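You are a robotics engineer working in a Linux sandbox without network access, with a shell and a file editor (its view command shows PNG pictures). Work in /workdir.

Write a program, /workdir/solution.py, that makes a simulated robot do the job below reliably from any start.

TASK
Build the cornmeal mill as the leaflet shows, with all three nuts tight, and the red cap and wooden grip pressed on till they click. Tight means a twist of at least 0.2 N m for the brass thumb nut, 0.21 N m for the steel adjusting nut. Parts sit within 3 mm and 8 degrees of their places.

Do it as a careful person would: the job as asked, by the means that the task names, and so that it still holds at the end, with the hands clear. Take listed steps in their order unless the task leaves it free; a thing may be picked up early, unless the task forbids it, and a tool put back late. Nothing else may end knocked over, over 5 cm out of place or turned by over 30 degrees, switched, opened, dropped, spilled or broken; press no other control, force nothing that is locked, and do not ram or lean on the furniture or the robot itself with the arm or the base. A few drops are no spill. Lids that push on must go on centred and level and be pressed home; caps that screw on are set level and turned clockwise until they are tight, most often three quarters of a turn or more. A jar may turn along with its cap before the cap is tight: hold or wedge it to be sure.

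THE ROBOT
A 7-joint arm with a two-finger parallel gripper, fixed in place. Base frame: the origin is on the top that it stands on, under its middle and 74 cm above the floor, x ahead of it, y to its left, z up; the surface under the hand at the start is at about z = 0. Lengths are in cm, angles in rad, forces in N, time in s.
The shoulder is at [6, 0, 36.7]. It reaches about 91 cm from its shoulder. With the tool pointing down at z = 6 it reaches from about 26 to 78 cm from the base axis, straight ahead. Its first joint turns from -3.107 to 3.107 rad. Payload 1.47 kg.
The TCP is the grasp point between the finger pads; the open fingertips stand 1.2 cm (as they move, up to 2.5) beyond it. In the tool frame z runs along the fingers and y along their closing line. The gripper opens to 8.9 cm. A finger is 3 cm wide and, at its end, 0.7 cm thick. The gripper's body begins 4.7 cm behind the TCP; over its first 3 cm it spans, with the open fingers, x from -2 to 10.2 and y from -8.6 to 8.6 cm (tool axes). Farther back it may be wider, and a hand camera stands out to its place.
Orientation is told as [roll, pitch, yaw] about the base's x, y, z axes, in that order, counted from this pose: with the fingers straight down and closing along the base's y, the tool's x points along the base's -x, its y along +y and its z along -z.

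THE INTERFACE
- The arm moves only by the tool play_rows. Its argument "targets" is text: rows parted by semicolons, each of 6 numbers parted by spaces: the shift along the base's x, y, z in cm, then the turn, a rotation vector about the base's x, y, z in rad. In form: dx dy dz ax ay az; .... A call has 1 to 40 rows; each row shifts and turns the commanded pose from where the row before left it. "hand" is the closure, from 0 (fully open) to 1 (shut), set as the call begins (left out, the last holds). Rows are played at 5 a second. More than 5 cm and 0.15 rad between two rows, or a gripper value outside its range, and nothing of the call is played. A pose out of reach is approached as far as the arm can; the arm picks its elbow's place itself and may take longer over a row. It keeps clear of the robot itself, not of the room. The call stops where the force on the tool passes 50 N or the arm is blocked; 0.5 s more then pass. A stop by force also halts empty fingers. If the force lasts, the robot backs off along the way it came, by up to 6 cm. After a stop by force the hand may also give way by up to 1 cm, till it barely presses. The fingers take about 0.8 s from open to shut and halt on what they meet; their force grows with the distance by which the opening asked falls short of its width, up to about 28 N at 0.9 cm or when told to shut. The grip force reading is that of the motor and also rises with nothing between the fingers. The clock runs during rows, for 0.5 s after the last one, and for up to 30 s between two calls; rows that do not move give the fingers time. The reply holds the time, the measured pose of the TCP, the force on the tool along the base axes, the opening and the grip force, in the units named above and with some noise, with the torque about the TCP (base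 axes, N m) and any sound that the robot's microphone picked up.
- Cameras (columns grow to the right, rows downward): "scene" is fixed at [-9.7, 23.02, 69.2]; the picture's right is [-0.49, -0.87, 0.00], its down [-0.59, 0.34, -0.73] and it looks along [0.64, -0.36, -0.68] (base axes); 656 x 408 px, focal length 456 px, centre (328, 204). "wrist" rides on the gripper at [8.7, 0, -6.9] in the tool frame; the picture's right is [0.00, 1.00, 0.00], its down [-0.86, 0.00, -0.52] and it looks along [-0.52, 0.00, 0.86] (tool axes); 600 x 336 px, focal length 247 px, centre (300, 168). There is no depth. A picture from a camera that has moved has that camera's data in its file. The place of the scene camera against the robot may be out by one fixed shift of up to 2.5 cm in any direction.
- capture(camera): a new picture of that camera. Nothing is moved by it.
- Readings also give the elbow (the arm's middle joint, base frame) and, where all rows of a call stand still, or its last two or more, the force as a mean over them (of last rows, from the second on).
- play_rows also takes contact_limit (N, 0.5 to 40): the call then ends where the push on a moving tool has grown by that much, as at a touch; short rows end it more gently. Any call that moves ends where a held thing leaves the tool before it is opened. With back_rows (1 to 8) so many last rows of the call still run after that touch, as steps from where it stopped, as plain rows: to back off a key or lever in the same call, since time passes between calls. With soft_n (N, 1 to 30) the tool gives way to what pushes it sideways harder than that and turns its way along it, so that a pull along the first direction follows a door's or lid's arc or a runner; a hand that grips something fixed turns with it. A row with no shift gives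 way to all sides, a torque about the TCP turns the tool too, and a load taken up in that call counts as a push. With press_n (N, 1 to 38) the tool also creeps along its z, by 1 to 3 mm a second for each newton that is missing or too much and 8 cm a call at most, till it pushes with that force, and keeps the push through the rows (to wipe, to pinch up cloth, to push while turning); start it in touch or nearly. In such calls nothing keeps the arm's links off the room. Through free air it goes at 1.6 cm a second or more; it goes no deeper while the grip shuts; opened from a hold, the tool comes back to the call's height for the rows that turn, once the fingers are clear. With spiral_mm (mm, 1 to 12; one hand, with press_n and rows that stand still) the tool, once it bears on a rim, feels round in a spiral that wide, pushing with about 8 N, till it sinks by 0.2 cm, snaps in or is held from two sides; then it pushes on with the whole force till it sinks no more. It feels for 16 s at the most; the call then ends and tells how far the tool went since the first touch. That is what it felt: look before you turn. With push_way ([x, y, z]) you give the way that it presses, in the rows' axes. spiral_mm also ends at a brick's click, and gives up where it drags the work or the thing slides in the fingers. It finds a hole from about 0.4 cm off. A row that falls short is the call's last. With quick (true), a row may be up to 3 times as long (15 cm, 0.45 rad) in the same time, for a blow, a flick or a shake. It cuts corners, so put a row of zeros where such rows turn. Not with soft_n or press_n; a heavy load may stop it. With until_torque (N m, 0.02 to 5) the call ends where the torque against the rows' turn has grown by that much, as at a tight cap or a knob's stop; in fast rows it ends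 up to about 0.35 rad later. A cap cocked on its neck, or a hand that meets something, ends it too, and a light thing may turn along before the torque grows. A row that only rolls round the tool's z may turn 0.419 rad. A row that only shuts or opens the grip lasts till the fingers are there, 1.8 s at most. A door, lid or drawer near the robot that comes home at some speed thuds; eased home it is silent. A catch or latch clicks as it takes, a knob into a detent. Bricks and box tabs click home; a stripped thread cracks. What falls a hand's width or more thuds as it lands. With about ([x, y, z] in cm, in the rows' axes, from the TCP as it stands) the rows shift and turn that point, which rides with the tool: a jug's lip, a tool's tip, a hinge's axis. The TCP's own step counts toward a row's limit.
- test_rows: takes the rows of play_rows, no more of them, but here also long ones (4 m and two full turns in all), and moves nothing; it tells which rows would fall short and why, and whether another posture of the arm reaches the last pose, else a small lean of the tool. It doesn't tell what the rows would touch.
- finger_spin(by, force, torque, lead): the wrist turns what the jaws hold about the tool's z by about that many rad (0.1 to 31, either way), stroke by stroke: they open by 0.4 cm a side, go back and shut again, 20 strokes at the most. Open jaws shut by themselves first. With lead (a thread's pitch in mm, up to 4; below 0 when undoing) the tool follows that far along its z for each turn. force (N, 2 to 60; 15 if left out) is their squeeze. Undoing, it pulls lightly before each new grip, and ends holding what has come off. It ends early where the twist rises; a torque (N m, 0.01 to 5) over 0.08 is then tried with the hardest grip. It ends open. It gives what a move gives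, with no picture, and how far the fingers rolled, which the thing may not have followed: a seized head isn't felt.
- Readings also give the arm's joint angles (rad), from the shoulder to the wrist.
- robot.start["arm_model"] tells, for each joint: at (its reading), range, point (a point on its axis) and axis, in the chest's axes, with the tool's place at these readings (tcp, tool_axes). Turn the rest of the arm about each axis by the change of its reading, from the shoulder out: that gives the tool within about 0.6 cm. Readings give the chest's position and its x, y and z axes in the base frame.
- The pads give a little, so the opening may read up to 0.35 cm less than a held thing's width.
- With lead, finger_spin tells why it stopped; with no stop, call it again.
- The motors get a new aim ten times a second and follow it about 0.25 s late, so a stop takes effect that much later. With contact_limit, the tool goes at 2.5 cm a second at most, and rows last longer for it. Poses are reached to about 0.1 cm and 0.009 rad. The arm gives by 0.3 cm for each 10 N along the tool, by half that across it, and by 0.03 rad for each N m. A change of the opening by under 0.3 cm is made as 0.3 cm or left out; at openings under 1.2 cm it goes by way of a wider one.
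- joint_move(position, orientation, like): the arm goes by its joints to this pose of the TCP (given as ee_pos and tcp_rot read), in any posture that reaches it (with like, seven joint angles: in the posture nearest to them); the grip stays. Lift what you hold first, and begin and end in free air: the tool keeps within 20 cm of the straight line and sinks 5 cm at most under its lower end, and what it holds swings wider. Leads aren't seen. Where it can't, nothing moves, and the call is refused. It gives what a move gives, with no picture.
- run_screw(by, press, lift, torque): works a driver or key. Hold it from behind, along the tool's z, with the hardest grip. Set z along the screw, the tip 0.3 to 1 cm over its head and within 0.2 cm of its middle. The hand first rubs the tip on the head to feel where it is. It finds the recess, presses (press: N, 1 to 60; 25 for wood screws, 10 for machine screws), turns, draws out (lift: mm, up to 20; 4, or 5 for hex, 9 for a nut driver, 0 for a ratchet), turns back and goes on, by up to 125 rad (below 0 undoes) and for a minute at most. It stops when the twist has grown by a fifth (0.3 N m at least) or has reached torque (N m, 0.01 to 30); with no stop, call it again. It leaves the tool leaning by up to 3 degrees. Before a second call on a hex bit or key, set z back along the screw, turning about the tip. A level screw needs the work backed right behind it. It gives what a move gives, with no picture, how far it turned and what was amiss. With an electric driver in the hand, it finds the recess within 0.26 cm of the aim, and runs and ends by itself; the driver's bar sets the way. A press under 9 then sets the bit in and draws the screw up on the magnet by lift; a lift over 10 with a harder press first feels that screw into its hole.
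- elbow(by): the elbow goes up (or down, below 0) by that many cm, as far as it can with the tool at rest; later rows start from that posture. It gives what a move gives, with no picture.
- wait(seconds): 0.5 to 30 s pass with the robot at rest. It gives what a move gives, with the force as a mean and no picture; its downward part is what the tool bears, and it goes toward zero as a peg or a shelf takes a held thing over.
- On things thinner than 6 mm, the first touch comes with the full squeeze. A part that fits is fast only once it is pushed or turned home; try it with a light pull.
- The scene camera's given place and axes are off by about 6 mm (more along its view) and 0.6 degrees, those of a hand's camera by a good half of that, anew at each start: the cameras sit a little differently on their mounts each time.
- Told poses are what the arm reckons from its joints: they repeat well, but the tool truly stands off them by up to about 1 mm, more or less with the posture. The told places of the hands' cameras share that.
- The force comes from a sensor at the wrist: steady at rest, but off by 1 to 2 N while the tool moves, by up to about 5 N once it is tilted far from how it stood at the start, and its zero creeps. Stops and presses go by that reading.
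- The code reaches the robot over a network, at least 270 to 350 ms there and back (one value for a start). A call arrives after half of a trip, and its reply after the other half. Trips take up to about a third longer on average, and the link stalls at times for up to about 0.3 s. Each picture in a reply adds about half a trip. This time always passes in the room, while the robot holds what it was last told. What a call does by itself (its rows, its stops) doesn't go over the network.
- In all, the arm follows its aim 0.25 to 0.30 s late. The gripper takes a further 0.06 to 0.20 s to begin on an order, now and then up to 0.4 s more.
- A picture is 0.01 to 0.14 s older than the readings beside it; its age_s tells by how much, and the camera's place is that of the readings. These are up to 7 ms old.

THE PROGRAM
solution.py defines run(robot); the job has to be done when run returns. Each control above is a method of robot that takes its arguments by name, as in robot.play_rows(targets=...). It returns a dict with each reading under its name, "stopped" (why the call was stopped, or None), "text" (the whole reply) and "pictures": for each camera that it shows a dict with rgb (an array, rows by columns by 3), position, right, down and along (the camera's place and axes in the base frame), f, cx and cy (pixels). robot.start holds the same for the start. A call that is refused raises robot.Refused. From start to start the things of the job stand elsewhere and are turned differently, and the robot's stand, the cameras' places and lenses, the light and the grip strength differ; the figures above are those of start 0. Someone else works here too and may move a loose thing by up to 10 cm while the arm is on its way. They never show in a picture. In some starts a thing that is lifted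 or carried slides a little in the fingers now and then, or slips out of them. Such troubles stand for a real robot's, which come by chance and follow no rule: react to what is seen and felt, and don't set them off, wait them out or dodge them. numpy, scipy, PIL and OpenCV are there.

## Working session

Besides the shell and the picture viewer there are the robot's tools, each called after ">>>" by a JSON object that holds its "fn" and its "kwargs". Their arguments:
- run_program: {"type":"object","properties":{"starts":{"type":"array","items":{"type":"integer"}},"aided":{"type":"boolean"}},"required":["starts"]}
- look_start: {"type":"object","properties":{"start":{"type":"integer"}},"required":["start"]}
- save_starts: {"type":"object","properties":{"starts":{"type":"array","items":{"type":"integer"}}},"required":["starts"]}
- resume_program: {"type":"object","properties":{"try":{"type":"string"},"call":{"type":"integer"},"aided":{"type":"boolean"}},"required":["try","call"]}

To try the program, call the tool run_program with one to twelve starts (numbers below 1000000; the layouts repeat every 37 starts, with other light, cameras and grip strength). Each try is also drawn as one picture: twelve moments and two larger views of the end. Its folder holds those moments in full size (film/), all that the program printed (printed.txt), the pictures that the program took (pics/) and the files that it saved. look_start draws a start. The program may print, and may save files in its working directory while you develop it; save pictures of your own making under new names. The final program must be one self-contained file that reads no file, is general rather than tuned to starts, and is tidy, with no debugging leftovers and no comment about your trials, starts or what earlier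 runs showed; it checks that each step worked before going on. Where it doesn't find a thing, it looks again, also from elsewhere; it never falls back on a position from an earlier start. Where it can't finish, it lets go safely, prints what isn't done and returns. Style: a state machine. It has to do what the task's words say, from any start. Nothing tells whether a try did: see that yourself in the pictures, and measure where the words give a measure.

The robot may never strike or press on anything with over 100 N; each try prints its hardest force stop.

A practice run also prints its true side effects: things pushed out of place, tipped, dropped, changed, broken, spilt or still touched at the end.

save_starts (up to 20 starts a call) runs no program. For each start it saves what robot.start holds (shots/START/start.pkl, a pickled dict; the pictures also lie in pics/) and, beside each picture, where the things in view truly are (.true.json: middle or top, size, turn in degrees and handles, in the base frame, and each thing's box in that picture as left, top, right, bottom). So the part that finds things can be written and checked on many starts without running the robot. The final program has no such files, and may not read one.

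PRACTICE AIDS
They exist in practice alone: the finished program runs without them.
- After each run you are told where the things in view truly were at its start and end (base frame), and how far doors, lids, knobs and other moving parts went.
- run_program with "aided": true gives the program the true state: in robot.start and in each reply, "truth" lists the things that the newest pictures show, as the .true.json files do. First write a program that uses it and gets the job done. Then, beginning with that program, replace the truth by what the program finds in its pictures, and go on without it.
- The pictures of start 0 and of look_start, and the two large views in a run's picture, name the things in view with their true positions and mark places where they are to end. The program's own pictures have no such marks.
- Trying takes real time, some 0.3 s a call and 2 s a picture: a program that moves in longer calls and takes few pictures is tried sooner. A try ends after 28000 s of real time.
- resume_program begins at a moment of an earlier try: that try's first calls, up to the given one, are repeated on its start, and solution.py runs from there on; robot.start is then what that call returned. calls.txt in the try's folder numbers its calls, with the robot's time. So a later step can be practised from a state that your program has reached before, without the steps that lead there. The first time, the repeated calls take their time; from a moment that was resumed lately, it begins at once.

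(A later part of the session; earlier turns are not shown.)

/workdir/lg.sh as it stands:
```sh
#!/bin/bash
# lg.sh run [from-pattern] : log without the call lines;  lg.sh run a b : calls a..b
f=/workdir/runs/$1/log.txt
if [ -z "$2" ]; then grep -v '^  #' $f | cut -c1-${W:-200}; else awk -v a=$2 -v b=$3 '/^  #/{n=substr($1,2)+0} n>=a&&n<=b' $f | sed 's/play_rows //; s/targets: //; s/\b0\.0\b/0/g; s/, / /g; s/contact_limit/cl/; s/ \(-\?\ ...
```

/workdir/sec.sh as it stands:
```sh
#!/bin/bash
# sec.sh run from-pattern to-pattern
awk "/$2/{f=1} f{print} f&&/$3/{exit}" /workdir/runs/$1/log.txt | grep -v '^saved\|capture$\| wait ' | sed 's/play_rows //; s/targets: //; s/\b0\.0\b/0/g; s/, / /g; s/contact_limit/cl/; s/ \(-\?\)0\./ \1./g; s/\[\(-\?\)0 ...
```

>>> {"fn": "resume_program", "kwargs": {"try": "038_start5", "call": 677, "aided": true}}

```text
start 5: the program ran to its end; ended at 1332 s after 29 calls; force stops 0; side effects: none; picture: runs/041_start5/film.png
truly, at the start (base frame, cm): cornmeal mill base middle [48.4, 34.5, 10.3], turned 0.0 degrees; meal scoop box middle [30.8, 26.6, 1.8], turned 0.0 degrees; steel dowel middle [21.0, 45.5, 2.2], turned 0.0 degrees; lower grinding burr middle [16.5, 37.5, 1.3], turned 0.0 degrees; bronze bearing middle [24.0, 37.5, 0.9], turned 0.0 degrees; upper grinding burr middle [31.2, 43.0, 4.7], turned 0.0 degrees; green burr housing middle [76.4, 42.7, 3.3], turned -6.0 degrees; cream hopper middle [83.1, 31.5, 2.5], turned -6.0 degrees; green crank middle [79.1, 21.5, 2.2], turned -180.0 degrees; black spacer middle [21.0, 23.6, 0.9], turned -12.0 degrees; brass thumb nut middle [16.0, 30.0, 1.3], turned 0.0 degrees; brass thumb nut middle [23.0, 30.0, 1.3], turned 0.0 degrees; steel adjusting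 nut middle [25.9, 13.5, 0.7], turned 33.0 degrees; red spindle cap middle [68.3, 25.9, 1.3], turned -6.0 degrees; wooden crank grip middle [70.0, 33.3, 2.8], turned -6.0 degrees
truly, at the end (base frame, cm): cornmeal mill base middle [48.4, 34.6, 10.3], turned 0.0 degrees; meal scoop box middle [48.5, 32.8, 2.6], turned 0.0 degrees; upper grinding burr middle [48.5, 36.3, 12.4], turned -123.0 degrees; green burr housing middle [48.4, 36.4, 9.1], turned 0.0 degrees; cream hopper middle [48.5, 36.3, 13.1], turned 40.0 degrees; green crank middle [52.1, 36.2, 17.3], turned -3.0 degrees; black spacer middle [21.0, 23.6, 0.9], turned -12.0 degrees; brass thumb nut middle [55.9, 36.3, 7.8], turned 30.0 degrees; brass thumb nut middle [40.9, 36.3, 7.8], turned -171.0 degrees; steel adjusting nut middle [25.9, 13.5, 0.7], turned 33.0 degrees; red spindle cap middle [68.3, 25.9, 1.3], turned -6.0 degrees; wooden crank grip middle [70.0, 33.3, 2.8], turned -6.0 degrees; mill leaflet middle [50.0, 59.7, 13.3], turned 0.0 degrees; speckled enamel tray middle [24.0, 34.0, 0.8], turned 0.0 degrees; pale yellow enamel tray middle [76.9, 32.6, 0.6], turned -6.0 degrees
```

```bash
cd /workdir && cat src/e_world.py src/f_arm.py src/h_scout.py
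```

```text
# ---------------------------------------------------------------- what stands where

def gap(shape, frame, other, other_frame, cap=3.0):
    """About how far two shapes are apart, up to `cap`."""
    relative = inv(other_frame) @ frame
    apart = norm(apply(relative, shape.middle) - other.middle) - shape.radius - other.radius
    if apart > cap:
        return cap
    near = other.distance(apply(relative, shape.skin), cap)
    return near if near < -0.3 else min(near, shape.distance(apply(inv(relative), other.skin), cap))


class World:
    """The things found so far, and the `mirages`: kinds and places that were seen, but where nothing was felt."""

    def __init__(self):
        self.things, self.mirages = [], []

    def all(self, *kinds):
        return [thing for thing in self.things if thing.kind in kinds]

    def first(self, kind):
        return next(iter(self.all(kind)), None)

    def loose(self, *kinds):
        return [thing for thing in self.all(*kinds) if not thing.fitted]

    def screens(self, *but):
        """The things that can hide others."""
        return [thing for thing in self.things if thing not in but and thing.kind not in TRAYS]

    def floor(self, points):
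        """The height of the table, of a tray's floor or of the base's deck under the points."""
        heights = np.zeros(len(points))
        for thing in self.all(*TRAYS) + self.all(BASE):
            local = apply(inv(thing.frame), points)[:, :2]
            heights[np.all(np.abs(local) < thing.kind.shape.high[:2], axis=1)] = (
                DECK if thing.kind is BASE else TRAY_FLOOR)
        return heights

    def places(self, grid, near=None, within=None, deck=False):
        """A grid of places where things can stand: round a point, or all over the arm's reach."""
        centre, radius = (ARM_AXIS, 94.0) if near is None else (near, within)
        steps = np.arange(-radius, radius + 1e-6, grid)
        points = np.stack(np.meshgrid(centre[0] + steps, centre[1] + steps, [0.0]), -1).reshape(-1, 3)
        points = points[(np.linalg.norm(points[:, :2] - centre[:2], axis=1) <= radius) & (points[:, 0] > 0)]
        for thing in self.all(LEAFLET) if deck else self.all(BASE, LEAFLET):
            local, shape = apply(inv(thing.frame), points)[:, :2], thing.kind.shape
            points = points[np.any((local < shape.low[:2]) | (local > shape.high[:2]), axis=1)]
        points[:, 2] = self.floor(points)
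        return points

    def rate(self, kind, guess, views, but=()):
        """Fits a thing near a guess. Returns how sure that is (up to 1) and its pose."""
        screens = self.screens(*but)
        views = best_views(kind, guess, views, screens, 5)
        if not views:
            return 0.0, guess
        widest = min(9.0, max(4.0, 2 * kind.grid * views[0].scale(guess[:3, 3])))
        radii = np.geomspace(widest, 1.5, 4 + (widest > 5)).round(1)
        frame, agreed, share = locate(kind, guess, views, screens, shift=2 * kind.grid, turn=0.2, radii=radii)
        colour = colour_share(kind, frame, views, screens)
        return agreed * min(1.0, 0.3 + share) * (0.35 + 0.65 * colour), frame

    def search(self, kinds, views, near=None, within=None, deck=False):
        """Adds those of the kinds (one entry for each thing wanted) that the views show; returns the new things."""
        rated = []
        for kind in dict.fromkeys(kinds):
            places = self.places(kind.grid, near, within, deck)
            if kind in (BASE, LEAFLET, *TRAYS):
                places[:, 2] = 0
            rated += [(*self.rate(kind, guess, views), kind)
                      for guess in proposals(kind, views, places, 3 + kinds.count(kind))]
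        wanted, found = list(kinds), []
        for sureness, frame, kind in sorted(rated, key=lambda entry: -entry[0]):
            free = kind in TRAYS and all(norm(frame[:3, 3] - other.position) > 22 for other in self.all(*TRAYS))
            free = free or kind not in TRAYS and all(
                gap(kind.shape, frame, other.kind.shape, other.frame) > -0.15 for other in self.screens())
            free = free and all(kind is not other or norm(frame[:3, 3] - place) > 1 for other, place in self.mirages)
            DEBUG.append((kind.name, round(sureness, 2), frame[:2, 3].round(1).tolist(), round(math.degrees(yaw_of(frame))), free and kind in wanted))  #D
            if sureness > SURE and kind in wanted and free:
                wanted.remove(kind)
                found.append(Thing(kind, frame))
                self.things.append(found[-1])
        return found


DEBUG = []  #D
SURE = 0.3
TRAYS = (GREY_TRAY, YELLOW_TRAY)
PARTS = [BOX, LOWER, BEARING, UPPER, HOUSING, THUMB_NUT, THUMB_NUT, HOPPER, CRANK, SPACER, STEEL_NUT, GRIP, CAP]


# ---------------------------------------------------------------- the arm

DOWNWARD = np.diag([-1.0, 1.0, -1.0])
TOOL_GIVE = np.diag([0.015, 0.015, 0.03])
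JOINT_GIVE = np.diag(0.01 / np.array([1500, 1500, 1000, 1000, 1000, 800, 800]))
FELL_SHORT = "out of reach, approached as far as the arm can"
REFUSED = "refused"
EASY = np.array([PI, PI, 0, PI, 0, PI, 2.2])
HANDY_WRIST = 2.7


class Setback(Exception):
    """A step did not go as meant. `retry` names the state that takes it up."""

    def __init__(self, reason, retry="recover"):
        super().__init__(reason)
        self.retry = retry


def hand_axes(yaw, tilt=0.0, roll=0.0):
    """The tool's axes. At yaw 0 the camera is on the -x side; a positive tilt raises it over the fingers."""
    return rot((0, 0, yaw)) @ rot((0, tilt, 0)) @ rot((roll, 0, 0)) @ DOWNWARD


def bearing(point):
    return math.atan2(point[1] - ARM_AXIS[1], point[0] - ARM_AXIS[0])


class Kinematics:
    """The arm's joints, from the model that the robot tells."""

    def __init__(self, start):
        model, chest = start["arm_model"], np.array(start["chest position"])
        self.rest, self.limits = np.array(model["at"]), np.array(model["range"]).T
        self.points, self.axes = np.array(model["point"]) + chest, np.array(model["axis"], float)
        self.axes /= np.linalg.norm(self.axes, axis=1)[:, None]
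        self.tool = pose(model["tcp"] + chest, Rotation.from_matrix(np.array(model["tool_axes"]).T).as_matrix())

    def forward(self, joints):
        """The tool's pose, and a point on each joint's axis with its direction."""
        turn, shift, points, axes = np.eye(3), np.zeros(3), np.empty((7, 3)), np.empty((7, 3))
        for k, change in enumerate(joints - self.rest):
            points[k], axes[k] = turn @ self.points[k] + shift, turn @ self.axes[k]
            turn = turn @ rot(self.axes[k] * change)
            shift = points[k] - turn @ self.points[k]
        return pose(shift, turn) @ self.tool, points, axes

    def solve(self, target, seed=None, wrist=2.95):
        """Joint angles for a pose, well inside their ranges and with the elbow upright; None if there are none.
        The last joint keeps within `wrist`."""
        heading = bearing(target[:3, 3] - 24 * target[:3, 2])
        if seed is None:
            seed = (heading, 0.3, 0, 1.4, 0, 0.9, wrap(heading - math.atan2(-target[0, 1], target[1, 1]) - PI))
        joints = np.array(seed, float)
        for _ in range(40):
            tool, points, axes = self.forward(joints)
            error = np.r_[(target[:3, 3] - tool[:3, 3]) / 30, rotvec(target[:3, :3] @ tool[:3, :3].T)]
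            slopes = np.vstack([np.cross(axes, tool[:3, 3] - points).T / 30, axes.T])
            pull = (np.clip(joints, -EASY, EASY) - joints) * (0, 0, 0.3, 0.6, 0.15, 0, 0.6)
            damping = np.eye(6) * (1e-5 + 0.05 * error @ error)
            change = pull + slopes.T @ np.linalg.solve(slopes @ slopes.T + damping, error - slopes @ pull)
            if np.abs(change).max() < 4e-3 and np.abs(error).max() < 1e-3:
                break
            joints += change * min(1.0, 0.5 / np.abs(change).max())
            joints[:6] = np.clip(joints[:6], self.limits[0, :6] + 0.08, self.limits[1, :6] - 0.08)
            joints[6] = wrap(joints[6])
        return joints if np.abs(error).max() < 2e-3 and joints[3] > 0.55 and abs(joints[6]) < wrist else None

    def give(self, joints):
        """The matrix that tells how far a force moves the fingertips: a push from below also moves them outward."""
        tool, points, axes = self.forward(joints)
        levers = np.cross(axes, apply(tool, (0, 0, 2)) - points)
        return levers.T @ JOINT_GIVE @ levers + tool[:3, :3] @ TOOL_GIVE @ tool[:3, :3].T

    def links(self, joints):
        """The tool's pose, and the middles of balls of 5 cm radius that cover the forearm and the wrist."""
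        tool, points, axes = self.forward(joints)
        forearm = points[5] - np.arange(0, 36, 3.0)[:, None] * axes[4]
        wrist = tool[:3, 3] - np.array([[21.0], [24.0], [27.0]]) * tool[:3, 2]
        return tool, np.vstack([forearm, wrist, (points[5] + wrist[1]) / 2])


class Arm:
    """The robot's controls, in terms of poses. `aim` is the commanded pose, about which the tool wanders a little."""

    def __init__(self, robot):
        self.robot, self.reading, self.kinematics = robot, robot.start, Kinematics(robot.start)
        self.aim, self.correction, self.clicks = self.tool, np.eye(4), 0

    @property
    def tool(self):
        return pose(self.reading["ee_pos"], hand_axes(*self.reading["tcp_rot"][::-1]))

    @property
    def joints(self):
        return np.array(self.reading["joint angles"])

    @property
    def opening(self):
        return self.reading["opening"]

    @property
    def force(self):
        return np.array(self.reading["wrist_force"])

    @property
    def twist(self):
        return self.reading["moment"][2]

    def call(self, control, **arguments):
        """Works one of the robot's controls; tells why it was stopped or refused, if it was."""
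        try:
            self.reading = getattr(self.robot, control)(**arguments)
        except self.robot.Refused as refusal:
            return f"{REFUSED}: {refusal}"
        self.clicks += "snap" in str(self.reading.get("heard"))
        return self.reading["stopped"] or self.reading.get(FELL_SHORT)

    def play(self, rows, **options):
        """Plays up to 40 rows that lie on one line; tells why they were stopped, if they were."""
        text = ";".join(" ".join(f"{value:.5f}" for value in row) for row in rows)
        stopped = self.call("play_rows", targets=text, **options)
        whole, tool = np.sum(rows, 0), self.tool
        for part in (slice(0, 3), slice(3, 6)) if stopped else ():
            got = change_to(self.aim, tool)[part] @ whole[part] / max(1e-12, whole[part] @ whole[part])
            whole[part] *= np.clip(got, -0.5, 1.2)
        self.aim = nudged(self.aim, whole)
        unloaded = shifted(tool, -self.kinematics.give(self.joints) @ self.force)
        slack = change_to(self.aim, unloaded)
        if "now the measured one" in self.reading["text"] or norm(slack[:3]) > 2.5 or norm(slack[3:]) > 0.15:
            self.aim = tool
        elif "press_n" in options:
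            self.aim = unloaded
        return stopped

    def line(self, target, step=2.0, turn=0.12, **options):
        whole = change_to(self.aim, target)
        count = min(40, max(1, math.ceil(max(norm(whole[:3]) / step, norm(whole[3:]) / turn))))
        return self.play([whole / count] * count, **options)

    def shift(self, shift, step=2.0, **options):
        return self.line(shifted(self.aim, shift), step, **options)

    def press(self, place, most, floor, idle):
        """Pushes down along the upright line through `place`, by stages, till the tool has sunk to the height
        `floor`, something clicks, or it sinks no more under the force `most`. `idle` is the force reading without a
        touch."""
        clicks = self.clicks
        for _ in range(40):
            height, felt, give = self.tool[2, 3], self.force - idle, self.kinematics.give(self.joints)
            more = min(4.0, most - felt[2])
            target = shifted(place, -give @ np.r_[0.6 * felt[:2], max(0.0, felt[2]) + more])
            target[2, 3] = self.aim[2, 3] - more * give[2, 2]
            stopped = self.line(target, 0.08)
            rests = more < 2 and self.tool[2, 3] > height - 0.015
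            if stopped or rests or self.clicks > clicks or self.tool[2, 3] < floor:
                break

    def turn(self, angle, step=0.4, sink=0.0, **options):
        """Turns the tool about the upright through it, counter-clockwise, as it sinks by `sink`."""
        count = min(40, max(1, math.ceil(abs(angle) / step)))
        return self.play([np.array([0, 0, -sink, 0, 0, angle]) / count] * count, **options)

    def swing(self, target, joints):
        """Moves to a pose by the joints or, where the robot finds no such way, warily along the straight line."""
        angles = Rotation.from_matrix(target[:3, :3] @ DOWNWARD).as_euler("xyz")
        stopped = self.call("joint_move", position=target[:3, 3].tolist(), orientation=angles.tolist(),
                            like=joints.tolist())
        if stopped and stopped.startswith(REFUSED):
            return self.line(target, 3.0, contact_limit=10)
        self.aim = self.tool if stopped else target
        return stopped

    def unwind(self):
        """Turns the wrist away from its limit, and sets the elbow upright."""
        if abs(self.joints[2]) > 0.5:
            self.turn(math.copysign(1.8, self.joints[6]))
            self.call("elbow", by=25)

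    def grip(self, opening):
        self.play([np.zeros(6)] * 4, hand=float(np.clip(1 - opening / WIDEST, 0, 1)))

    def rest(self, seconds=0.5):
        self.call("wait", seconds=seconds)

    def look(self):
        self.rest()
        return View(self.robot.capture(camera="wrist")["pictures"]["wrist"], self.opening, self.correction)


class Pilot:
    """Keeps the arm clear of things. `load` is the held thing's shape with its pose in the tool's frame."""

    def __init__(self, arm, kinematics, world):
        self.arm, self.kinematics, self.world = arm, kinematics, world

    def obstacles(self, but=()):
        found = [(thing.kind.shape, thing.frame) for thing in self.world.things if thing not in but]
        return found + [(STAND, np.eye(4))] + [(WALL, thing.frame) for thing in self.world.all(LEAFLET)]

    @staticmethod
    def room(bodies, obstacles, cap=3.0, table=True):
        """The least gap, up to `cap`, between the bodies and the obstacles or the table."""
        for shape, frame in bodies:
            if table:
                cap = min(cap, float((shape.skin @ frame[2, :3]).min() + frame[2, 3]))
            for other, other_frame in obstacles:
                cap = gap(shape, frame, other, other_frame, cap)
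                if cap < 0:
                    return cap
        return cap

    def arm_room(self, joints, obstacles, cap=3.0):
        balls = self.kinematics.links(joints)[1]
        return min(shape.distance(apply(inv(frame), balls), cap + 5) for shape, frame in obstacles
                   if shape is not STAND) - 5 if len(obstacles) > 1 else cap

    def room_at(self, joints, opening, load, obstacles, cap=3.0, tool=None):
        tool = self.kinematics.forward(joints)[0] if tool is None else tool
        bodies = [(pads(opening), tool), (hand(opening), tool)] + ([(load[0], tool @ load[1])] if load else [])
        return min(self.room(bodies, obstacles, cap), self.arm_room(joints, obstacles, cap))

    def waypoints(self, first, second, level):
        """Postures from one posture to another, by the joints; with `level`, such that what is held stays upright."""
        kinematics, change = self.kinematics, second - first
        legs = math.ceil(max(abs(change[0]) / 1.2, np.abs(change).max() / (0.7 if level else 3.2), 0.1))
        postures = [first + change * leg / legs for leg in range(legs + 1)]
        ends = [kinematics.forward(joints)[0] for joints in (first, second)]
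        for leg in range(1, legs if level else 1):
            tool = kinematics.forward(postures[leg])[0]
            turn = tool[:3, :3] @ ends[0][:3, :3].T
            axes = rot((0, 0, math.atan2(turn[1, 0] - turn[0, 1], turn[0, 0] + turn[1, 1]))) @ ends[0][:3, :3]
            place = (*tool[:2, 3], max(tool[2, 3], min(end[2, 3] for end in ends)))
            better = kinematics.solve(pose(place, axes), postures[leg])
            if better is not None and np.abs(better - postures[leg]).max() < 0.9:
                postures[leg] = better
        return postures

    def route(self, start, goal, opening, load=None, but=()):
        """Postures that lead clear of all things from over one posture to over another, as low as can be; or None."""
        obstacles, forward = self.obstacles(but), self.kinematics.forward
        ends = [self.room_at(joints, opening, load, obstacles) for joints in (start, goal)]

        def clear(first, second, margin, straight=False):
            tool, shift = forward(first)[0], forward(second)[0][:3, 3] - forward(first)[0][:3, 3]
            count = int(max(norm(shift) / 1.5, np.abs(second - first).max() / 0.07)) + 2
            return all(self.room_at(first + share * (second - first), opening, load, obstacles, margin + 0.1,
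                                    shifted(tool, share * shift) if straight else None) > margin
                       for share in np.arange(1, count + 1) * 0.618 % 1)

        def climb(joints, height):
            """Postures that lead up to a height: straight up, and then inward where the arm's reach ends."""
            tool = forward(joints)[0]
            rise, inward = height - tool[2, 3], -rot((0, 0, bearing(tool[:3, 3])))[:, 0]
            if rise < 1:
                return [joints]
            for way in (0, 4, 8, 12, -4, -8):
                for seed in (joints, None):
                    top = self.kinematics.solve(shifted(tool, rise * UP + way * inward), seed)
                    if top is not None:
                        below = (self.kinematics.solve(shifted(tool, up * UP), joints) for up in np.arange(rise, 0, -3))
                        return [next((each for each in below if each is not None), joints), top] if way else [top]
            return None

        lowest = min(forward(joints)[0][2, 3] for joints in (start, goal))
        for height in lowest + np.arange(0, 40, 3.0):
            up, down = climb(start, height), climb(goal, height)
            if up is None or down is None:
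                continue
            postures = up + self.waypoints(up[-1], down[-1], load is not None)[1:-1] + down[::-1]
            if (all(clear(*leg, 2.0) for leg in zip(postures, postures[1:]))
                    and (up[0] is start or clear(start, up[0], min(0.6, ends[0] - 0.2), True))
                    and (down[0] is goal or clear(down[0], goal, min(0.6, ends[1] - 0.2), True))):
                return postures
        return None

    def travel(self, target, load=None, but=(), joints=None):
        """Takes the tool to a pose: straight up, across by the joints and straight down."""
        arm, forward = self.arm, self.kinematics.forward
        goal, stopped = self.kinematics.solve(target) if joints is None else joints, None
        for _ in range(3):
            start = arm.joints
            postures = None if goal is None or stopped else self.route(start, goal, round(arm.opening, 1), load, but)
            if postures is None:
                raise Setback("there is no clear way")
            stopped = postures[0] is not start and arm.line(forward(postures[0])[0], 3.0)
            if np.abs(arm.joints - postures[0]).max() < 0.3:
                break
        for posture in postures[1:]:
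            stopped = stopped or arm.swing(forward(posture)[0], posture)
        stopped = stopped or (postures[-1] is not goal and arm.line(target, 3.0))
        if stopped:
            raise Setback(f"the arm was stopped on its way ({stopped})")

    def viewpoint(self, point, distance, twist=0.0, tilt=0.5, roll=0.0, aside=0.0, above=0.0):
        """A pose, with its posture, from which the camera looks at a point; or None if it is not free."""
        axes = hand_axes(bearing(point) + PI + twist, tilt, roll)
        mount = axes @ CAMERA_MOUNT[:3]
        target = pose(point - mount @ [aside, -above, distance, 1], axes)
        joints = self.kinematics.solve(target, wrist=HANDY_WRIST)
        if joints is None or self.room_at(joints, WIDEST, None, self.obstacles()) < 2.5:
            return None
        return target, joints


# ---------------------------------------------------------------- looking round

OVERVIEWS = ((34, 1.0, 0.1), (40, 0.65, 0.6), (40, -0.1, 0.6), (34, 0.0, 0.1))
SIDE_VIEWS = ((36, 1.7, 0.5), (36, -0.9, 0.5))
# twist, tilt and roll of the hand, the camera's distance, the base's offset in the picture, and the opening
ROUND_VIEWS = ((-2.4, 0, 0, 31, 0, 8.9), (-1.5, -0.4, 0, 30, 7, 8.9), (-0.7, 0.3, 0, 33, -9, 5.3),
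               (0, 0, 0.35, 31, 0, 5.3), (0.9, 0.5, 0, 30, 0, 2.7), (2.3, -0.3, 0, 31, -6, 8.9))


class Scout:
    """Takes the camera to where it sees things, and keeps the world up to date."""

    def __init__(self, pilot):
        self.pilot, self.arm, self.world = pilot, pilot.arm, pilot.world

    def view_from(self, radius, heading, tilt):
        """A list with the view from high over a place."""
        place = ARM_AXIS + (radius * math.cos(heading), radius * math.sin(heading), 35)
        self.pilot.travel(pose(place, hand_axes(heading + PI, tilt)))
        return [self.arm.look()]

    def view_of(self, point, distance, twist=0.0, tilts=(0.5, 0.7, 0.3, 0.9, 0.0), roll=0.0, aside=0.0, above=0.0):
        """A list with a view of the point, or an empty one if there is no room for that."""
        for extra in (0, 4, 8):
            for tilt in tilts:
                spot = self.pilot.viewpoint(point, distance + extra, twist, tilt, roll, aside, above)
                if spot:
                    self.pilot.travel(spot[0], joints=spot[1])
                    return [self.arm.look()]
        return []

    def survey(self):
        """Finds the base, calibrates the camera on it, and finds everything else."""
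        arm, world = self.arm, self.world
        world.things = []
        arm.shift(max(0.0, 35 - arm.tool[2, 3]) * UP, 4.0, hand=1.0)
        arm.unwind()
        views = [view for spot in OVERVIEWS for view in self.view_from(*spot)]
        if not world.search([BASE], views):
            views += [view for spot in SIDE_VIEWS for view in self.view_from(*spot)]
            if not world.search([BASE], views):
                raise Setback("the mill base is not in sight", "survey")
        base = world.first(BASE)
        world.search([LEAFLET], views, base.position, 40)
        around_base = []
        for twist, tilt, roll, distance, aside, opening in ROUND_VIEWS:
            arm.grip(opening)
            around_base += self.view_of(base.position + 8 * UP, distance, twist, (tilt,), roll, aside)
        frame, arm.correction, agreed = calibrate(base.frame, around_base)
        if len(around_base) < 4 or agreed < 0.55:
            raise Setback("the pictures of the mill base do not agree", "survey")
        base.frame, world.things = upright(*frame[:2, 3], 0, yaw_of(frame)), [base]
        for view in views + around_base:
            view.correct(arm.correction)
        world.search([LEAFLET], views + around_base, base.position, 40)
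        world.search(list(TRAYS), views + around_base)
        arm.grip(0)
        for thing in world.all(*TRAYS):
            views += self.view_of(thing.position, 38, 0.0, above=7) + self.view_of(thing.position, 30, 0.6, above=4)
        world.search(PARTS + [RACK], views)
        self.find_dowels(views)

    def find_dowels(self, views):
        """Adds the dowels that the views show in the rack's holes."""
        world = self.world
        for rack in world.all(RACK):
            for hole in (rack.frame @ upright(x, 0, RACK_FLOOR) for x in (-RACK_X, RACK_X)):
                known = [thing.position for thing in world.all(DOWEL)] + [place for _, place in world.mirages]
                if all(norm(hole[:3, 3] - place) > 1 for place in known) and world.rate(DOWEL, hole, views)[0] > SURE:
                    world.things.append(Thing(DOWEL, hole))

    def seek(self, kind, near=None):
        """Looks for a thing that is missing: first round the place where it was, then everywhere."""
        world, views = self.world, []
        spots = [(near, distance, twist) for distance, twist in ((24, 0.0), (27, 1.2), (30, -1.2)) if near is not None]
        spots += [(thing.position, 34, twist) for twist in (-0.7, 1.3) for thing in world.all(*TRAYS, BASE)]
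        looks = [functools.partial(self.view_of, *spot, above=5) for spot in spots]
        looks += [functools.partial(self.view_from, *spot) for spot in OVERVIEWS + SIDE_VIEWS]
        self.arm.grip(0)
        for look in looks:
            views += look()
            if len(views) > 1:
                if kind is DOWEL:
                    world.search([] if world.all(RACK) else [RACK], views[-3:])
                    self.find_dowels(views[-3:])
                if world.loose(kind) or world.search([kind], views[-3:], deck=True):
                    return True
        return False

    def confirm(self, thing, views):
        """Brings a thing's pose up to date from the views. A thing that has gone is looked for round about in the
        last of them, and forgotten if it is not found. Tells whether it was where it was thought to be."""
        world, kind = self.world, thing.kind
        for rack in world.all(RACK) if kind is DOWEL else []:
            place = inv(rack.frame) @ thing.frame
            if abs(place[0, 3]) < 3 and abs(place[1, 3]) < 0.5 and place[2, 3] < 0.6:
                there = self.confirm(rack, views)
                thing.frame = rack.frame @ place
                if there and world.rate(kind, thing.frame, views[-1:], (thing,))[0] > 0.15:
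                    return True
                world.things.remove(thing)
                return False
        sureness, frame = world.rate(kind, thing.frame, views[-1:], (thing,))
        print('confirm', kind.name, round(sureness, 2), frame[:3, 3] - thing.position, round(wrap(yaw_of(frame) - yaw_of(thing.frame)), 3))  #D
        if sureness < 0.45:
            world.things.remove(thing)
            found = world.search([kind], views[-1:], thing.position, 14)
            if found and norm(found[0].position - frame[:3, 3]) > 0.5 or not found and sureness < SURE:
                return False
            world.things = [other for other in world.things if other not in found] + [thing]
        change = change_to(thing.frame, frame)
        thing.frame = frame
        if norm(change[:3]) < 0.15 and len(views) > 1:
            thing.frame = locate(kind, frame, views, world.screens(thing), 0.1, 0.05, radii=(2, 1.5))[0]
        return norm(change[:3]) < 0.6 and norm(change[3:]) < 0.15

    def refresh(self, view, near):
        """Follows up the loose things round a place that have been moved."""
        world = self.world
        for thing in world.loose(*PARTS):
            shown = view.shows(apply(thing.frame, thing.kind.outline[0]), world.screens(thing)).mean()
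            if 1 < norm(thing.position - near) < 16 and shown > 0.8 and view.scale(thing.position) > 9:
                if world.rate(thing.kind, thing.frame, [view], (thing,))[0] < 0.15:
                    print('refresh', thing.kind.name)  #D
                    world.things.remove(thing)
                    if not world.search([thing.kind], [view], thing.position, 12):
                        world.things.append(thing)

    def relocate(self):
        """Finds the base anew, and takes along what is fitted to it."""
        world, base = self.world, self.world.first(BASE)
        views = [view for twist in (0.0, 1.3, -1.3) for view in self.view_of(base.position + 6 * UP, 33, twist)]
        guesses = [base.frame] + proposals(BASE, views, World().places(BASE.grid, base.position, 14), 3)
        sureness, frame = max((world.rate(BASE, guess, views, (base,)) for guess in guesses), key=lambda r: r[0])
        print('relocate', round(sureness, 2), change_to(base.frame, frame))  #D
        if sureness < SURE:
            raise Setback("the mill base is not in sight", "relocate")
        move = upright(*frame[:2, 3], 0, yaw_of(frame)) @ inv(base.frame)
        for thing in world.things:
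            if thing is base or thing.fitted:
                thing.frame = move @ thing.frame
```

```bash
cd /workdir && ./lg.sh 041_start5 | head -60; ./sec.sh 041_start5 '== insert' '== advance' | head -60
```

```text
== insert crank
true hold ('green crank', array([ 0.16, -0.05,  0.03]), 0)
lowered [0.002 0.025 1.198] [ 0.  -0.8  0. ]
track 0.58 0.58 [-0.007  0.008  0.002]
lowered [0.002 0.015 1.198] [ 0.2 -0.9 -0.3]
lowered [ 0.081 -0.089  0.418] [-0.8 -0.1 -0.1]
== align crank
== release crank
true hold ('green crank', array([ 0.24,  0.81, -0.36]), 7)
== check crank
check 0.51 [ 0.074 -0.129  0.141] 0.339 0.04
check: the crank is not in line
== retake crank
== align crank
== release crank
true hold ('green crank', array([ 0.39, -0.36,  0.08]), 6)
== check crank
check 0.73 [ 0.241 -0.152  0.011] -0.054 0.08
check 0.68 [ 0.213 -0.141  0.267] -0.019 0.096
== advance crank
== choose spacer
saved 706 cpu 2
cpu 2
== insert crank
true hold ('green crank' array([ .16 -.05 .03]) 0)
 #679 t1279.2 {(3 [0 0 -1.2]) cl: 5} -> [48.62 36.31 23.71] [-.004 .499 -.223] F [-.4 -1.1 -1.1] M [.13 -.01 -.09] o 3.43 27.7 || crank[51.8 36.5 22.6] y2 t0 z20.7
 #680 t1282.3 {(11 [0 0 -.8]) cl: 3.5} -> [48.58 36.32 22.96] [-.004 .499 -.223] F [-.2 -1.2 -1.1] M [.15 .01 -.09] o 3.43 27.9 || crank[51.8 36.5 21.8] y2 t1 z19.9
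 #681 t1284.6 {(7 [0 0 -2.93]) cl: 5} -> [48.59 36.31 19.98] [-.004 .499 -.222] F [.1 -1.0 -1.2] M [.13 .05 -.07] o 3.43 27.7 || crank[51.8 36.5 18.8] y2 t1 z16.9
 #682 t1287.2 {(11 [0 0 -.8]) cl: 3.5} -> [48.61 36.36 19.7] [-.002 .498 -.222] F [0 -.8 0] M [.14 .02 -.08] o 3.43 27.9 row 9: touch || crank[51.8 36.5 18.5] y2 t1 z16.7
lowered [.002 .025 1.198] [ . -.8 . ]
track .58 .58 [-.007 .008 .002]
lowered [.002 .015 1.198] [ .2 -.9 -.3]
 #685 t1294.6 {(2 [0 0 0]) press_n: 6 spiral_mm: 3 } -> [48.69 36.24 18.92] [0 .499 -.22] F [-.8 -.1 -.1] M [.1 .06 -.06] o 3.13 28.8 row 2: it sank and bears again or is held from two sides; the tool went since the first touch: [.05 -.14 -
lowered [ .081 -.089 .418] [-.8 -.1 -.1]
== align crank
 #686 t1295.9 {(2 [-.005 .013 .051 -.001 -.002 .032])} -> [48.66 36.27 18.98] [-.002 .501 -.187] F [-.2 -.3 -1.6] M [.02 .1 -.03] o 3.13 27.8 || burr[48.4 36.3 12.4] y-101 t0 z8.1; crank[51.9 37.4 17.4] y20 t7 z15.0
 #687 t1297.7 {(4 [-.005 -.021 0 0 0 -.068])} -> [48.67 36.27 18.97] [.001 .499 -.255] F [-.2 -.4 -.9] M [.09 .05 -.05] o 3.13 27.9 || burr[48.5 36.3 12.4] y-104 t0 z8.1; crank[52.0 37.2 17.4] y16 t7 z15.0
== release crank
true hold ('green crank' array([ .24 .81 -.36]) 7)
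 #688 t1299.8 {(4 [0 0 0]) hand: .4606741573033708} -> [48.67 36.27 18.97] [.001 .499 -.255] F [0 -.7 -.7] M [.09 .04 -.05] o 4.83 0 || burr[48.4 36.3 12.4] y-104 t0 z8.1; crank[52.0 37.3 17.3] y16 t7 z14.9
 #689 t1301.5 {(4 [-.005 .033 2.499 .002 .002 0])} -> [48.68 36.28 21.52] [.002 .498 -.253] F [-.5 -1.1 -.7] M [.15 -.02 -.1] o 4.83 .2 
== check crank
 #690 t1303.0 {(3 [0 0 4.43])} -> [48.69 36.31 25.94] [.004 .498 -.253] F [0 -.9 -.7] M [.12 .05 -.07] o 4.83 .1 
check .51 [ .074 -.129 .141] .339 .04
check: the crank is not in line
== retake crank
 #693 t1306.5 joint_move {like: [.43 .79 .28 1.13 .08 1.67 -2.55]} -> [48.7 36.49 25.6] [-.002 .504 .073] F [.1 -1.1 -.1] M [.14 .02 -.08] o 4.83 0 [.433 .794 .279 1.119 .079 1.674 -2.55] 
 #694 t1307.8 {(2 [0 0 -3.0])} -> [48.68 36.4 22.56] [0 .501 .081] F [.2 -1.3 .1] M [.16 .03 -.1] o 4.83 .1 
 #695 t1311.5 {(14 [0 0 -4.0]) cl: 5} -> [48.68 36.43 18.48] [0 .501 .081] F [0 -.7 -.7] M [.08 .05 -.06] o 4.83 .1 
 #696 t1313.6 {(4 [0 0 0]) hand: 1.0} -> [48.68 36.4 18.48] [-.002 .501 .081] F [.4 -.8 -.4] M [.05 .08 -.05] o 3.51 27.4 || burr[48.5 36.3 12.4] y-104 t1 z8.1; crank[52.0 37.3 17.3] y16 t6 z14.9
== align crank
 #697 t1317.2 {(13 [-.025 -.141 -.029 0 0 -.259])} -> [48.69 36.34 18.47] [0 .497 -.178] F [.3 -.5 -.5] M [.12 .06 -.06] o 3.48 26.9 || burr[48.5 36.3 12.4] y-119 t0 z8.1; crank[52.1 36.4 17.3] y1 t6 z14.9
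 #698 t1318.9 {(4 [-.006 -.027 0 0 0 -.068])} -> [48.7 36.31 18.47] [0 .497 -.246] F [-.1 -.4 -.7] M [.16 .07 -.07] o 3.48 27.0 || burr[48.5 36.3 12.4] y-123 t0 z8.1; crank[52.1 36.1 17.3] y-3 t6 z14.9
== release crank
true hold ('green crank' array([ .39 -.36 .08]) 6)
 #699 t1320.8 {(4 [0 0 0]) hand: .4606741573033708} -> [48.71 36.28 18.51] [0 .497 -.246] F [.3 -.8 -.3] M [.11 .05 -.07] o 4.83 0 || crank[52.1 36.2 17.3] y-3 t6 z14.9
 #700 t1322.5 {(4 [.027 .05 2.44 -.001 -.003 .004])} -> [48.74 36.31 21.0] [0 .496 -.246] F [0 -.7 -.6] M [.09 .03 -.05] o 4.83 .1 
== check crank
 #701 t1324.0 {(3 [0 0 4.95])} -> [48.71 36.26 25.95] [0 .496 -.246] F [.3 -.5 -.7] M [.06 .09 -.04] o 4.83 .1 
check .73 [ .241 -.152 .011] -.054 .08
 #704 t1329.9 joint_move {like: [.71 .41 0 1.6 0 1.13 0]} -> [50.33 38.13 29.14] [.001 .002 -2.435] F [0 -1.0 -.4] M [.15 -.02 -.01] o 4.83 0 [.724 .414 -.016 1.599 .005 1.129 0] 
check .68 [ .213 -.141 .267] -.019 .096
== advance crank
```

```bash
cd /workdir && for r in 038_start6 038_start7 031_start1; do echo $r; grep -o 'crank\[[^]]*\] y[-0-9]* t[0-9]* z[0-9.]*' runs/$r/log.txt | tail -12 | tr '\n' '|'; echo; ./lg.sh $r | awk '/== insert crank/{f=1} f{print} /== choose spacer/{exit}'; done; cat src/c_models.py | sed -n 1,175p
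```

```text
038_start6
crank[58.7, -7.6, 17.2] y-40 t4 z15.1|crank[58.7, -7.7, 17.3] y-41 t3 z15.2|crank[58.6, -7.7, 17.3] y-42 t1 z15.4|crank[58.6, -7.7, 17.4] y-42 t0 z15.6|crank[58.6, -7.7, 17.4] y-43 t0 z15.6|crank[58.5, -7.7, 17.4] y-43 t0 z15.6|crank[58.5, -7.8, 17.4] y-44 t0 z15.6|crank[58.5, -7.8, 17.4] y-45 t0 z15.6|crank[58.5, -7.8, 17.4] y-45 t1 z15.5|crank[58.5, -7.8, 17.3] y-44 t1 z15.4|crank[58.6, -7.8, 17.3] y-44 t1 z15.4|crank[58.5, -7.8, 17.4] y-44 t1 z15.5|
== insert crank
saved 668 cpu 44
true hold ('green crank', array([ 0.21, -0.09,  0.04]), 0)
lowered [-0.002 -0.019  0.041] [-0.3 -0.6  0.3]
lowered [-0.002 -0.019  0.041] [-0.3 -0.6  0.3]
lowered [-0.002 -0.019  0.041] [-0.3 -0.6  0.3]
== align crank
== release crank
true hold ('green crank', array([ 0.19, -0.05,  0.06]), 0)
== check crank
check 0.62 [ 0.024 -0.092  0.227  0.015  0.001  0.032] 0.048
== advance crank
== choose spacer
038_start7
crank[62.0, -11.6, 17.4] y-37 t0 z15.5|crank[62.1, -11.7, 17.2] y-36 t5 z14.9|crank[62.1, -11.6, 17.2] y-37 t4 z15.1|crank[62.1, -11.7, 17.3] y-37 t3 z15.3|crank[62.0, -11.6, 17.3] y-37 t1 z15.4|crank[62.0, -11.7, 17.4] y-38 t0 z15.6|crank[62.0, -11.7, 17.4] y-39 t0 z15.6|crank[61.9, -11.7, 17.4] y-39 t0 z15.6|crank[61.9, -11.8, 17.4] y-40 t0 z15.6|crank[62.0, -11.8, 17.4] y-39 t1 z15.5|crank[62.0, -11.8, 17.3] y-39 t1 z15.5|crank[62.0, -11.8, 17.4] y-39 t0 z15.5|
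== insert crank
saved 672 cpu 43
true hold ('green crank', array([ 0.16, -0.18,  0.08]), 0)
lowered [-0.007 -0.031  0.097] [-0.5  0.1  1. ]
lowered [-0.007 -0.031  0.097] [-0.5  0.1  1. ]
lowered [-0.007 -0.031  0.097] [-0.5  0.1  1. ]
== align crank
== release crank
true hold ('green crank', array([ 0.14, -0.18, -0.08]), 2)
== check crank
check 0.69 [ 0.054 -0.109  0.273 -0.013  0.01   0.035] 0.047
== advance crank
== choose spacer
031_start1
crank[46.6, 31.7, 17.2] y4 t4 z15.1|crank[46.6, 31.7, 17.3] y3 t3 z15.3|crank[46.5, 31.7, 17.4] y3 t1 z15.4|crank[46.5, 31.6, 17.4] y3 t0 z15.6|crank[46.5, 31.6, 17.4] y2 t0 z15.6|crank[46.5, 31.5, 17.4] y1 t0 z15.6|crank[46.6, 31.5, 17.4] y1 t0 z15.6|crank[46.6, 31.5, 17.4] y0 t0 z15.6|crank[46.6, 31.4, 17.4] y0 t0 z15.6|crank[46.6, 31.4, 17.4] y-1 t0 z15.6|crank[46.6, 31.4, 17.4] y0 t1 z15.5|crank[46.5, 31.4, 17.4] y0 t0 z15.6|
== insert crank
saved 682 cpu 56
lowered True 0.02 [ 0.037 -0.016] [-1.8  0.  -0.2]
== release crank
== check crank
check 0.58 0.97 [ 0.138 -0.01   0.225] 0.0017873631143587865
== choose spacer
# ---------------------------------------------------------------- the robot's own shape (tool frame)

PAD_HALF = 1.5
WIDEST = 8.9
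CAMERA_PITCH = 0.5433
CAMERA_MOUNT = pose((8.663, 0, -6.957), rot((0, -CAMERA_PITCH, 0)) @ rot((0, 0, PI / 2)))
ARM_AXIS = np.array([6.0, 0.0, 0.0])


def fingertip(opening):
    """How far the fingertips stand beyond the TCP: they swing on links of 5.5 cm."""
    return math.sqrt(5.5 ** 2 - (opening / 2 - 0.9) ** 2) - 3.0


@functools.lru_cache(maxsize=None)
def pads(opening):
    tip, gap = fingertip(opening), opening / 2
    return Shape([block(-PAD_HALF, PAD_HALF, *sorted((side * gap, side * (gap + 0.7))), tip - 3.9, tip)
                  for side in (-1, 1)])


@functools.lru_cache(maxsize=None)
def hand(opening):
    """All of the hand but its pads."""
    tip, gap = fingertip(opening), opening / 2
    reach = np.interp(opening, (0, 2.7, 5.7, WIDEST), (5.0, 6.2, 7.5, 8.6))
    level = np.interp(opening, (0, 2.7, 5.7, WIDEST), (-4.0, -4.3, -5.0, -6.4))
    palm = [(x * s, y * t, z) for x, y, z in ((2.0, 4.6, -4.7), (2.3, 5.1, -5.6), (3.75, 4.7, -14), (3.75, 3.8, -15))
            for s in (-1, 1) for t in (-1, 1)]
    lens = [(x, y, z) for x in (-1.25, 1.25) for y in (-1.25, 1.25) for z in (-2.5, -0.2)]
    strut = [(x, y, z + t) for x, z in ((3.2, -12.4), (8.4, -8.9)) for y in (-0.5, 0.5) for t in (-0.5, 0.5)]
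    pieces = [Hull(palm), Hull(apply(CAMERA_MOUNT, lens)), Hull(strut), block(-5.6, -3, -1.7, 1.7, -11.7, -8.2),
              Round(4.0, -19, -15), block(-1, 1, -5.4, -3, -17.5, -15.4)]
    for side in (-1, 1):
        knuckle = [(gap + 0.1, tip - 3.9), (gap + 1.5, tip - 3.8), (gap + 1.6, tip - 5), (gap * 0.3 + 0.2, -4.9),
                   (gap * 0.3 + 1.8, -5.5)]
        link = [(gap + 1.0, tip - 4.2), (gap + 3.5, tip - 5.3), (reach, level), (reach - 0.4, level - 1),
                (4.5, level - 2.4)]
        pieces += [block(-0.95, 0.95, *sorted((side * (gap + 0.7), side * (gap + 1.25))), tip - 4.2, tip - 0.95),
                   Hull([(x, side * y, z) for y, z in knuckle for x in (-1.55, 1.55)]),
                   Hull([(x, side * y, z) for y, z in link for x in (-0.7, 0.7)])]
    return Shape(pieces, 0.7)


def finger_edges(opening):
    """The fingers' outline as the wrist camera sees it."""
    tip, segments = fingertip(opening), []
    for side in (-1, 1):
        face = side * (opening / 2 + 0.02)
        segments += [((1.5, face + side * 0.24, tip - 0.15), (1.5, face + side * 0.58, tip - 0.15)),
                     ((1.2, face, tip - 0.12), (-1.2, face, tip - 0.12)),
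                     ((-1.48, face, tip - 0.4), (-1.48, face, tip - 3.0))]
    return Shape([Lines(segments)], 0.12)


# the robot's stand, with the margin that the arm keeps from it by itself
STAND = Shape([Hull([(*corner, z) for inset, z in ((1.1, 4.5), (0, 5.6), (0, 10.7), (1.1, 11.8))
                     for corner in oblong(-13, 14.1 - inset, -14.3 + inset, 24.3 - inset)]),
               Round(11.3, 0, 6), Round(5.6, 10, 42, at=(6, 0)), Round(3.2, 10, 70, at=(0, 16))], 1.0)


# ---------------------------------------------------------------- the things (each in its own frame, foot at z = 0)

class Kind:
    """What a thing looks like: its shape, its colour at the `probes`, and the turn after which it looks
    the same (0 if it is round). It is searched for by its `outline` from above, at places `grid` apart."""

    def __init__(self, name, shape, colour, probes, period=0.0, grid=0.3):
        self.name, self.shape, self.colour, self.period, self.grid = name, shape, colour, period, grid
        self.probes = np.array(probes, float)
        self.height = float(shape.high[2])
        points, tangents = shape.edges(np.array([0, -1.0, 500.0]))
        chosen = np.flatnonzero((np.abs(tangents[:, 2]) < 0.95) & (points[:, 2] > 0.05))
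        chosen = chosen[(np.arange(min(40, len(chosen))) * 0.618 % 1 * len(chosen)).astype(int)]
        self.outline = points[chosen], tangents[chosen]


def around(radius, z):
    return [(radius * math.cos(k * PI / 3), radius * math.sin(k * PI / 3), z) for k in range(6)]


def disc(name, colour, radius, height, bore):
    return Kind(name, Shape([Round(radius, 0, height), Hole(bore, height)], 0.15), colour,
                around((radius + bore) / 2, height))


def tray(name, colour, rim):
    sides = ((-12.5, 12.5, -15.5, -14.8), (-12.5, 12.5, 14.8, 15.5), (-12.5, -11.8, -15.5, 15.5),
             (11.8, 12.5, -15.5, 15.5))
    outline = [((x, -13.5, rim + 0.01), (x, 13.5, rim + 0.01)) for x in (-12.45, 12.45)]
    outline += [((-10.5, y, rim + 0.01), (10.5, y, rim + 0.01)) for y in (-15.45, 15.45)]
    pieces = [block(*side, 0, rim, shown=False) for side in sides]
    shape = Shape(pieces + [Lines(outline)], 0.7)
    probes = [(x, y, TRAY_FLOOR + 0.05) for x in (-10.5, -3.5, 3.5, 10.5) for y in (-13.5, -4.5, 4.5, 13.5)]
    return Kind(name, shape, colour, probes, PI, 1.0)


def on_leaflet(x, up, off=0.0):
    return x, up * math.sin(LEAFLET_LEAN) - off, up * math.cos(LEAFLET_LEAN)


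TRAY_FLOOR = 0.4
DECK, APRON, SLOT_TOP, SLOT_MOUTH = 6.18, 1.13, 4.49, -6.5
SPINDLE_TOP, STUD_TOP, STUD_X, DOWEL_X, CRANK_PIN_X = 20.45, 8.4, 7.5, 1.8, 7.5
KNOB_END, RACK_X, RACK_FLOOR = 6.6, 2.5, 0.3
LEAFLET_LEAN, LEAFLET_HALF, LEAFLET_UP = 0.52, 21.7, 31.0

BASE = Kind("mill base", Shape(
    [block(-9.48, 9.48, -9.98, 6.48, 0.46, APRON), block(-9.48, 9.48, -6.48, 6.48, SLOT_TOP, DECK),
     block(-9.48, -3.46, -6.47, 6.47, APRON, SLOT_TOP), block(3.46, 9.48, -6.47, 6.47, APRON, SLOT_TOP),
     block(-3.5, 3.5, 2.2, 6.48, APRON, SLOT_TOP, shown=False),
     Round(0.38, DECK, SPINDLE_TOP - 0.1, rims=(False, True))]
    + [Hole(0.51, DECK, (x, 0)) for x in (-DOWEL_X, DOWEL_X)]
    + [Round(0.26, DECK, STUD_TOP - 0.04, at=(x, 0), rims=(False, False)) for x in (-STUD_X, STUD_X)], 0.4),
    "dark", [(x, y, DECK) for x in (-8, -4, 4, 8) for y in (-5, 5)] + [(x, -9, APRON) for x in (-7, 7)],
    2 * PI, 0.8)
LEAFLET = Kind("leaflet", Shape(
    [Hull([p for x in (-LEAFLET_HALF, LEAFLET_HALF)
           for p in (on_leaflet(x, 0), on_leaflet(x, LEAFLET_UP), (x, 18, 0))]),
     Lines([(on_leaflet(x, 0, 0.05), on_leaflet(x, LEAFLET_UP, 0.05)) for x in (-LEAFLET_HALF, LEAFLET_HALF)]
           + [(on_leaflet(-LEAFLET_HALF, up, 0.05), on_leaflet(LEAFLET_HALF, up, 0.05))
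              for up in (0.1, LEAFLET_UP)])], 1.0),
    "pale", [on_leaflet(x, up, 0.1) for x in (-20, -12.5, -4, 4, 12.5, 20) for up in (1.5, 9.5, 17)],
    2 * PI, 1.5)
WALL = Shape([block(-70, 70, 18.5, 30, 0, 90)], 5.0)
GREY_TRAY, YELLOW_TRAY = tray("grey tray", "grey", 1.6), tray("yellow tray", "lemon", 1.2)
RACK = Kind("dowel rack", Shape([block(-4.48, 4.48, -1.98, 1.98, 0, 1.2)]
                                + [Hole(0.57, 1.2, (x, 0)) for x in (-RACK_X, RACK_X)], 0.3), "wood",
            [(x, y, 1.2) for x in (-3.8, 0, 3.8) for y in (-1.3, 1.3)], PI, 0.5)
BOX = Kind("scoop box", Shape(
    [block(-3.25, 3.25, -4.15, 4.15, 0, 2.72), Lines(ring_of(oblong(-2.95, 2.95, -3.85, 3.85), 2.72)),
     block(-0.78, 0.78, -6.47, -4.15, 0.55, 2.43)], 0.3),
    "brass", [(0, y, 2.43) for y in (-4.9, -5.4, -5.9)], 2 * PI, 0.5)
DOWEL = Kind("dowel", Shape([Round(0.49, 0.05, 2.94)], 0.12), "grey", [(0, 0, 3.0)])
LOWER = Kind("lower burr", Shape([Round(2.84, 0, 1.79), Hole(0.44, 1.79)]
                                 + [Hole(0.53, 1.79, (x, 0)) for x in (-DOWEL_X, DOWEL_X)]),
             "grey", around(1.0, 1.79), PI)
BEARING = disc("bearing", "bronze", 1.08, 0.85, 0.43)
UPPER = Kind("upper burr", Shape([Round(2.85, 0, 1.6), Round(1.14, 1.6, 7.41), prism(hexagon(0.94), 7.41, 8.62),
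                                  Hole(0.43, 8.62)]), "grey", around(2.0, 1.6), PI / 3)
HOUSING = Kind("housing", Shape(
    [Round(3.68, 0, 4.12), Round(2.59, 4.12, 5.82), Hole(2.19, 5.82), block(-8.78, 8.78, -1.2, 1.2, 0, 0.67)]
    + [Hole(0.35, 0.67, (x, 0)) for x in (-STUD_X, STUD_X)], 0.3), "green", around(3.15, 4.12), PI, 0.5)
THUMB_NUT = Kind("thumb nut", Shape([Round(0.75, 0, 0.62, rims=(True, False)), Round(1.23, 0.62, 1.8),
                                     Hole(0.28, 1.8)], 0.15), "brass", around(0.75, 1.8))
HOPPER = Kind("hopper", Shape([Round(2.14, 0.88, 4.2, top=4.71, rims=(False, True)), Hole(4.28, 4.2),
                               Round(2.1, 0, 0.88, rims=(False, False))], 0.3), "pale", around(3.9, 4.2), grid=0.4)
CRANK = Kind("crank", Shape(
    [Round(1.7, 0, 1.17), Lines(ring_of(hexagon(0.945), 1.17)),
     Hull([(x, y, z) for x in (1.4, 8.5) for y in (-0.77, 0.77) for z in (0, 1.09)],
          [pair for z in (0, 1.09) for pair in ring_of(oblong(1.6, 8.5, -0.77, 0.77), z)[:3]]),
     Round(0.4, 1.09, 3.5, at=(CRANK_PIN_X, 0), rims=(False, True))]),
    "green", [(x, 0, 1.17) for x in (-1.3, 1.5, 3, 4.5, 6)], 2 * PI, 0.5)
SPACER = disc("spacer", "dark", 1.45, 0.85, 0.43)
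STEEL_NUT = disc("adjusting nut", "grey", 1.52, 1.39, 0.38)
GRIP = Kind("wooden grip", Shape([Round(1.08, 0, 2.63, rims=(True, False)),
                                  Round(1.25, 2.63, 3.15, top=1.47, rims=(False, False)),
                                  Round(1.47, 3.15, 4.24, rims=(False, True)),
                                  Round(1.3, 4.24, 4.8, top=0.6, rims=(False, False))], 0.15),
            "wood", around(0.8, 4.5))
CAP = Kind("red cap", Shape([Round(0.86, 0, 1.32), Round(0.75, 1.32, 1.7, top=0.3, rims=(False, False))], 0.12),
           "red", around(0.45, 1.5))


class Thing:
    """A thing at a known place."""

    def __init__(self, kind, frame):
        self.kind, self.frame, self.fitted = kind, frame, False

    @property
    def position(self):
        return self.frame[:3, 3]
```

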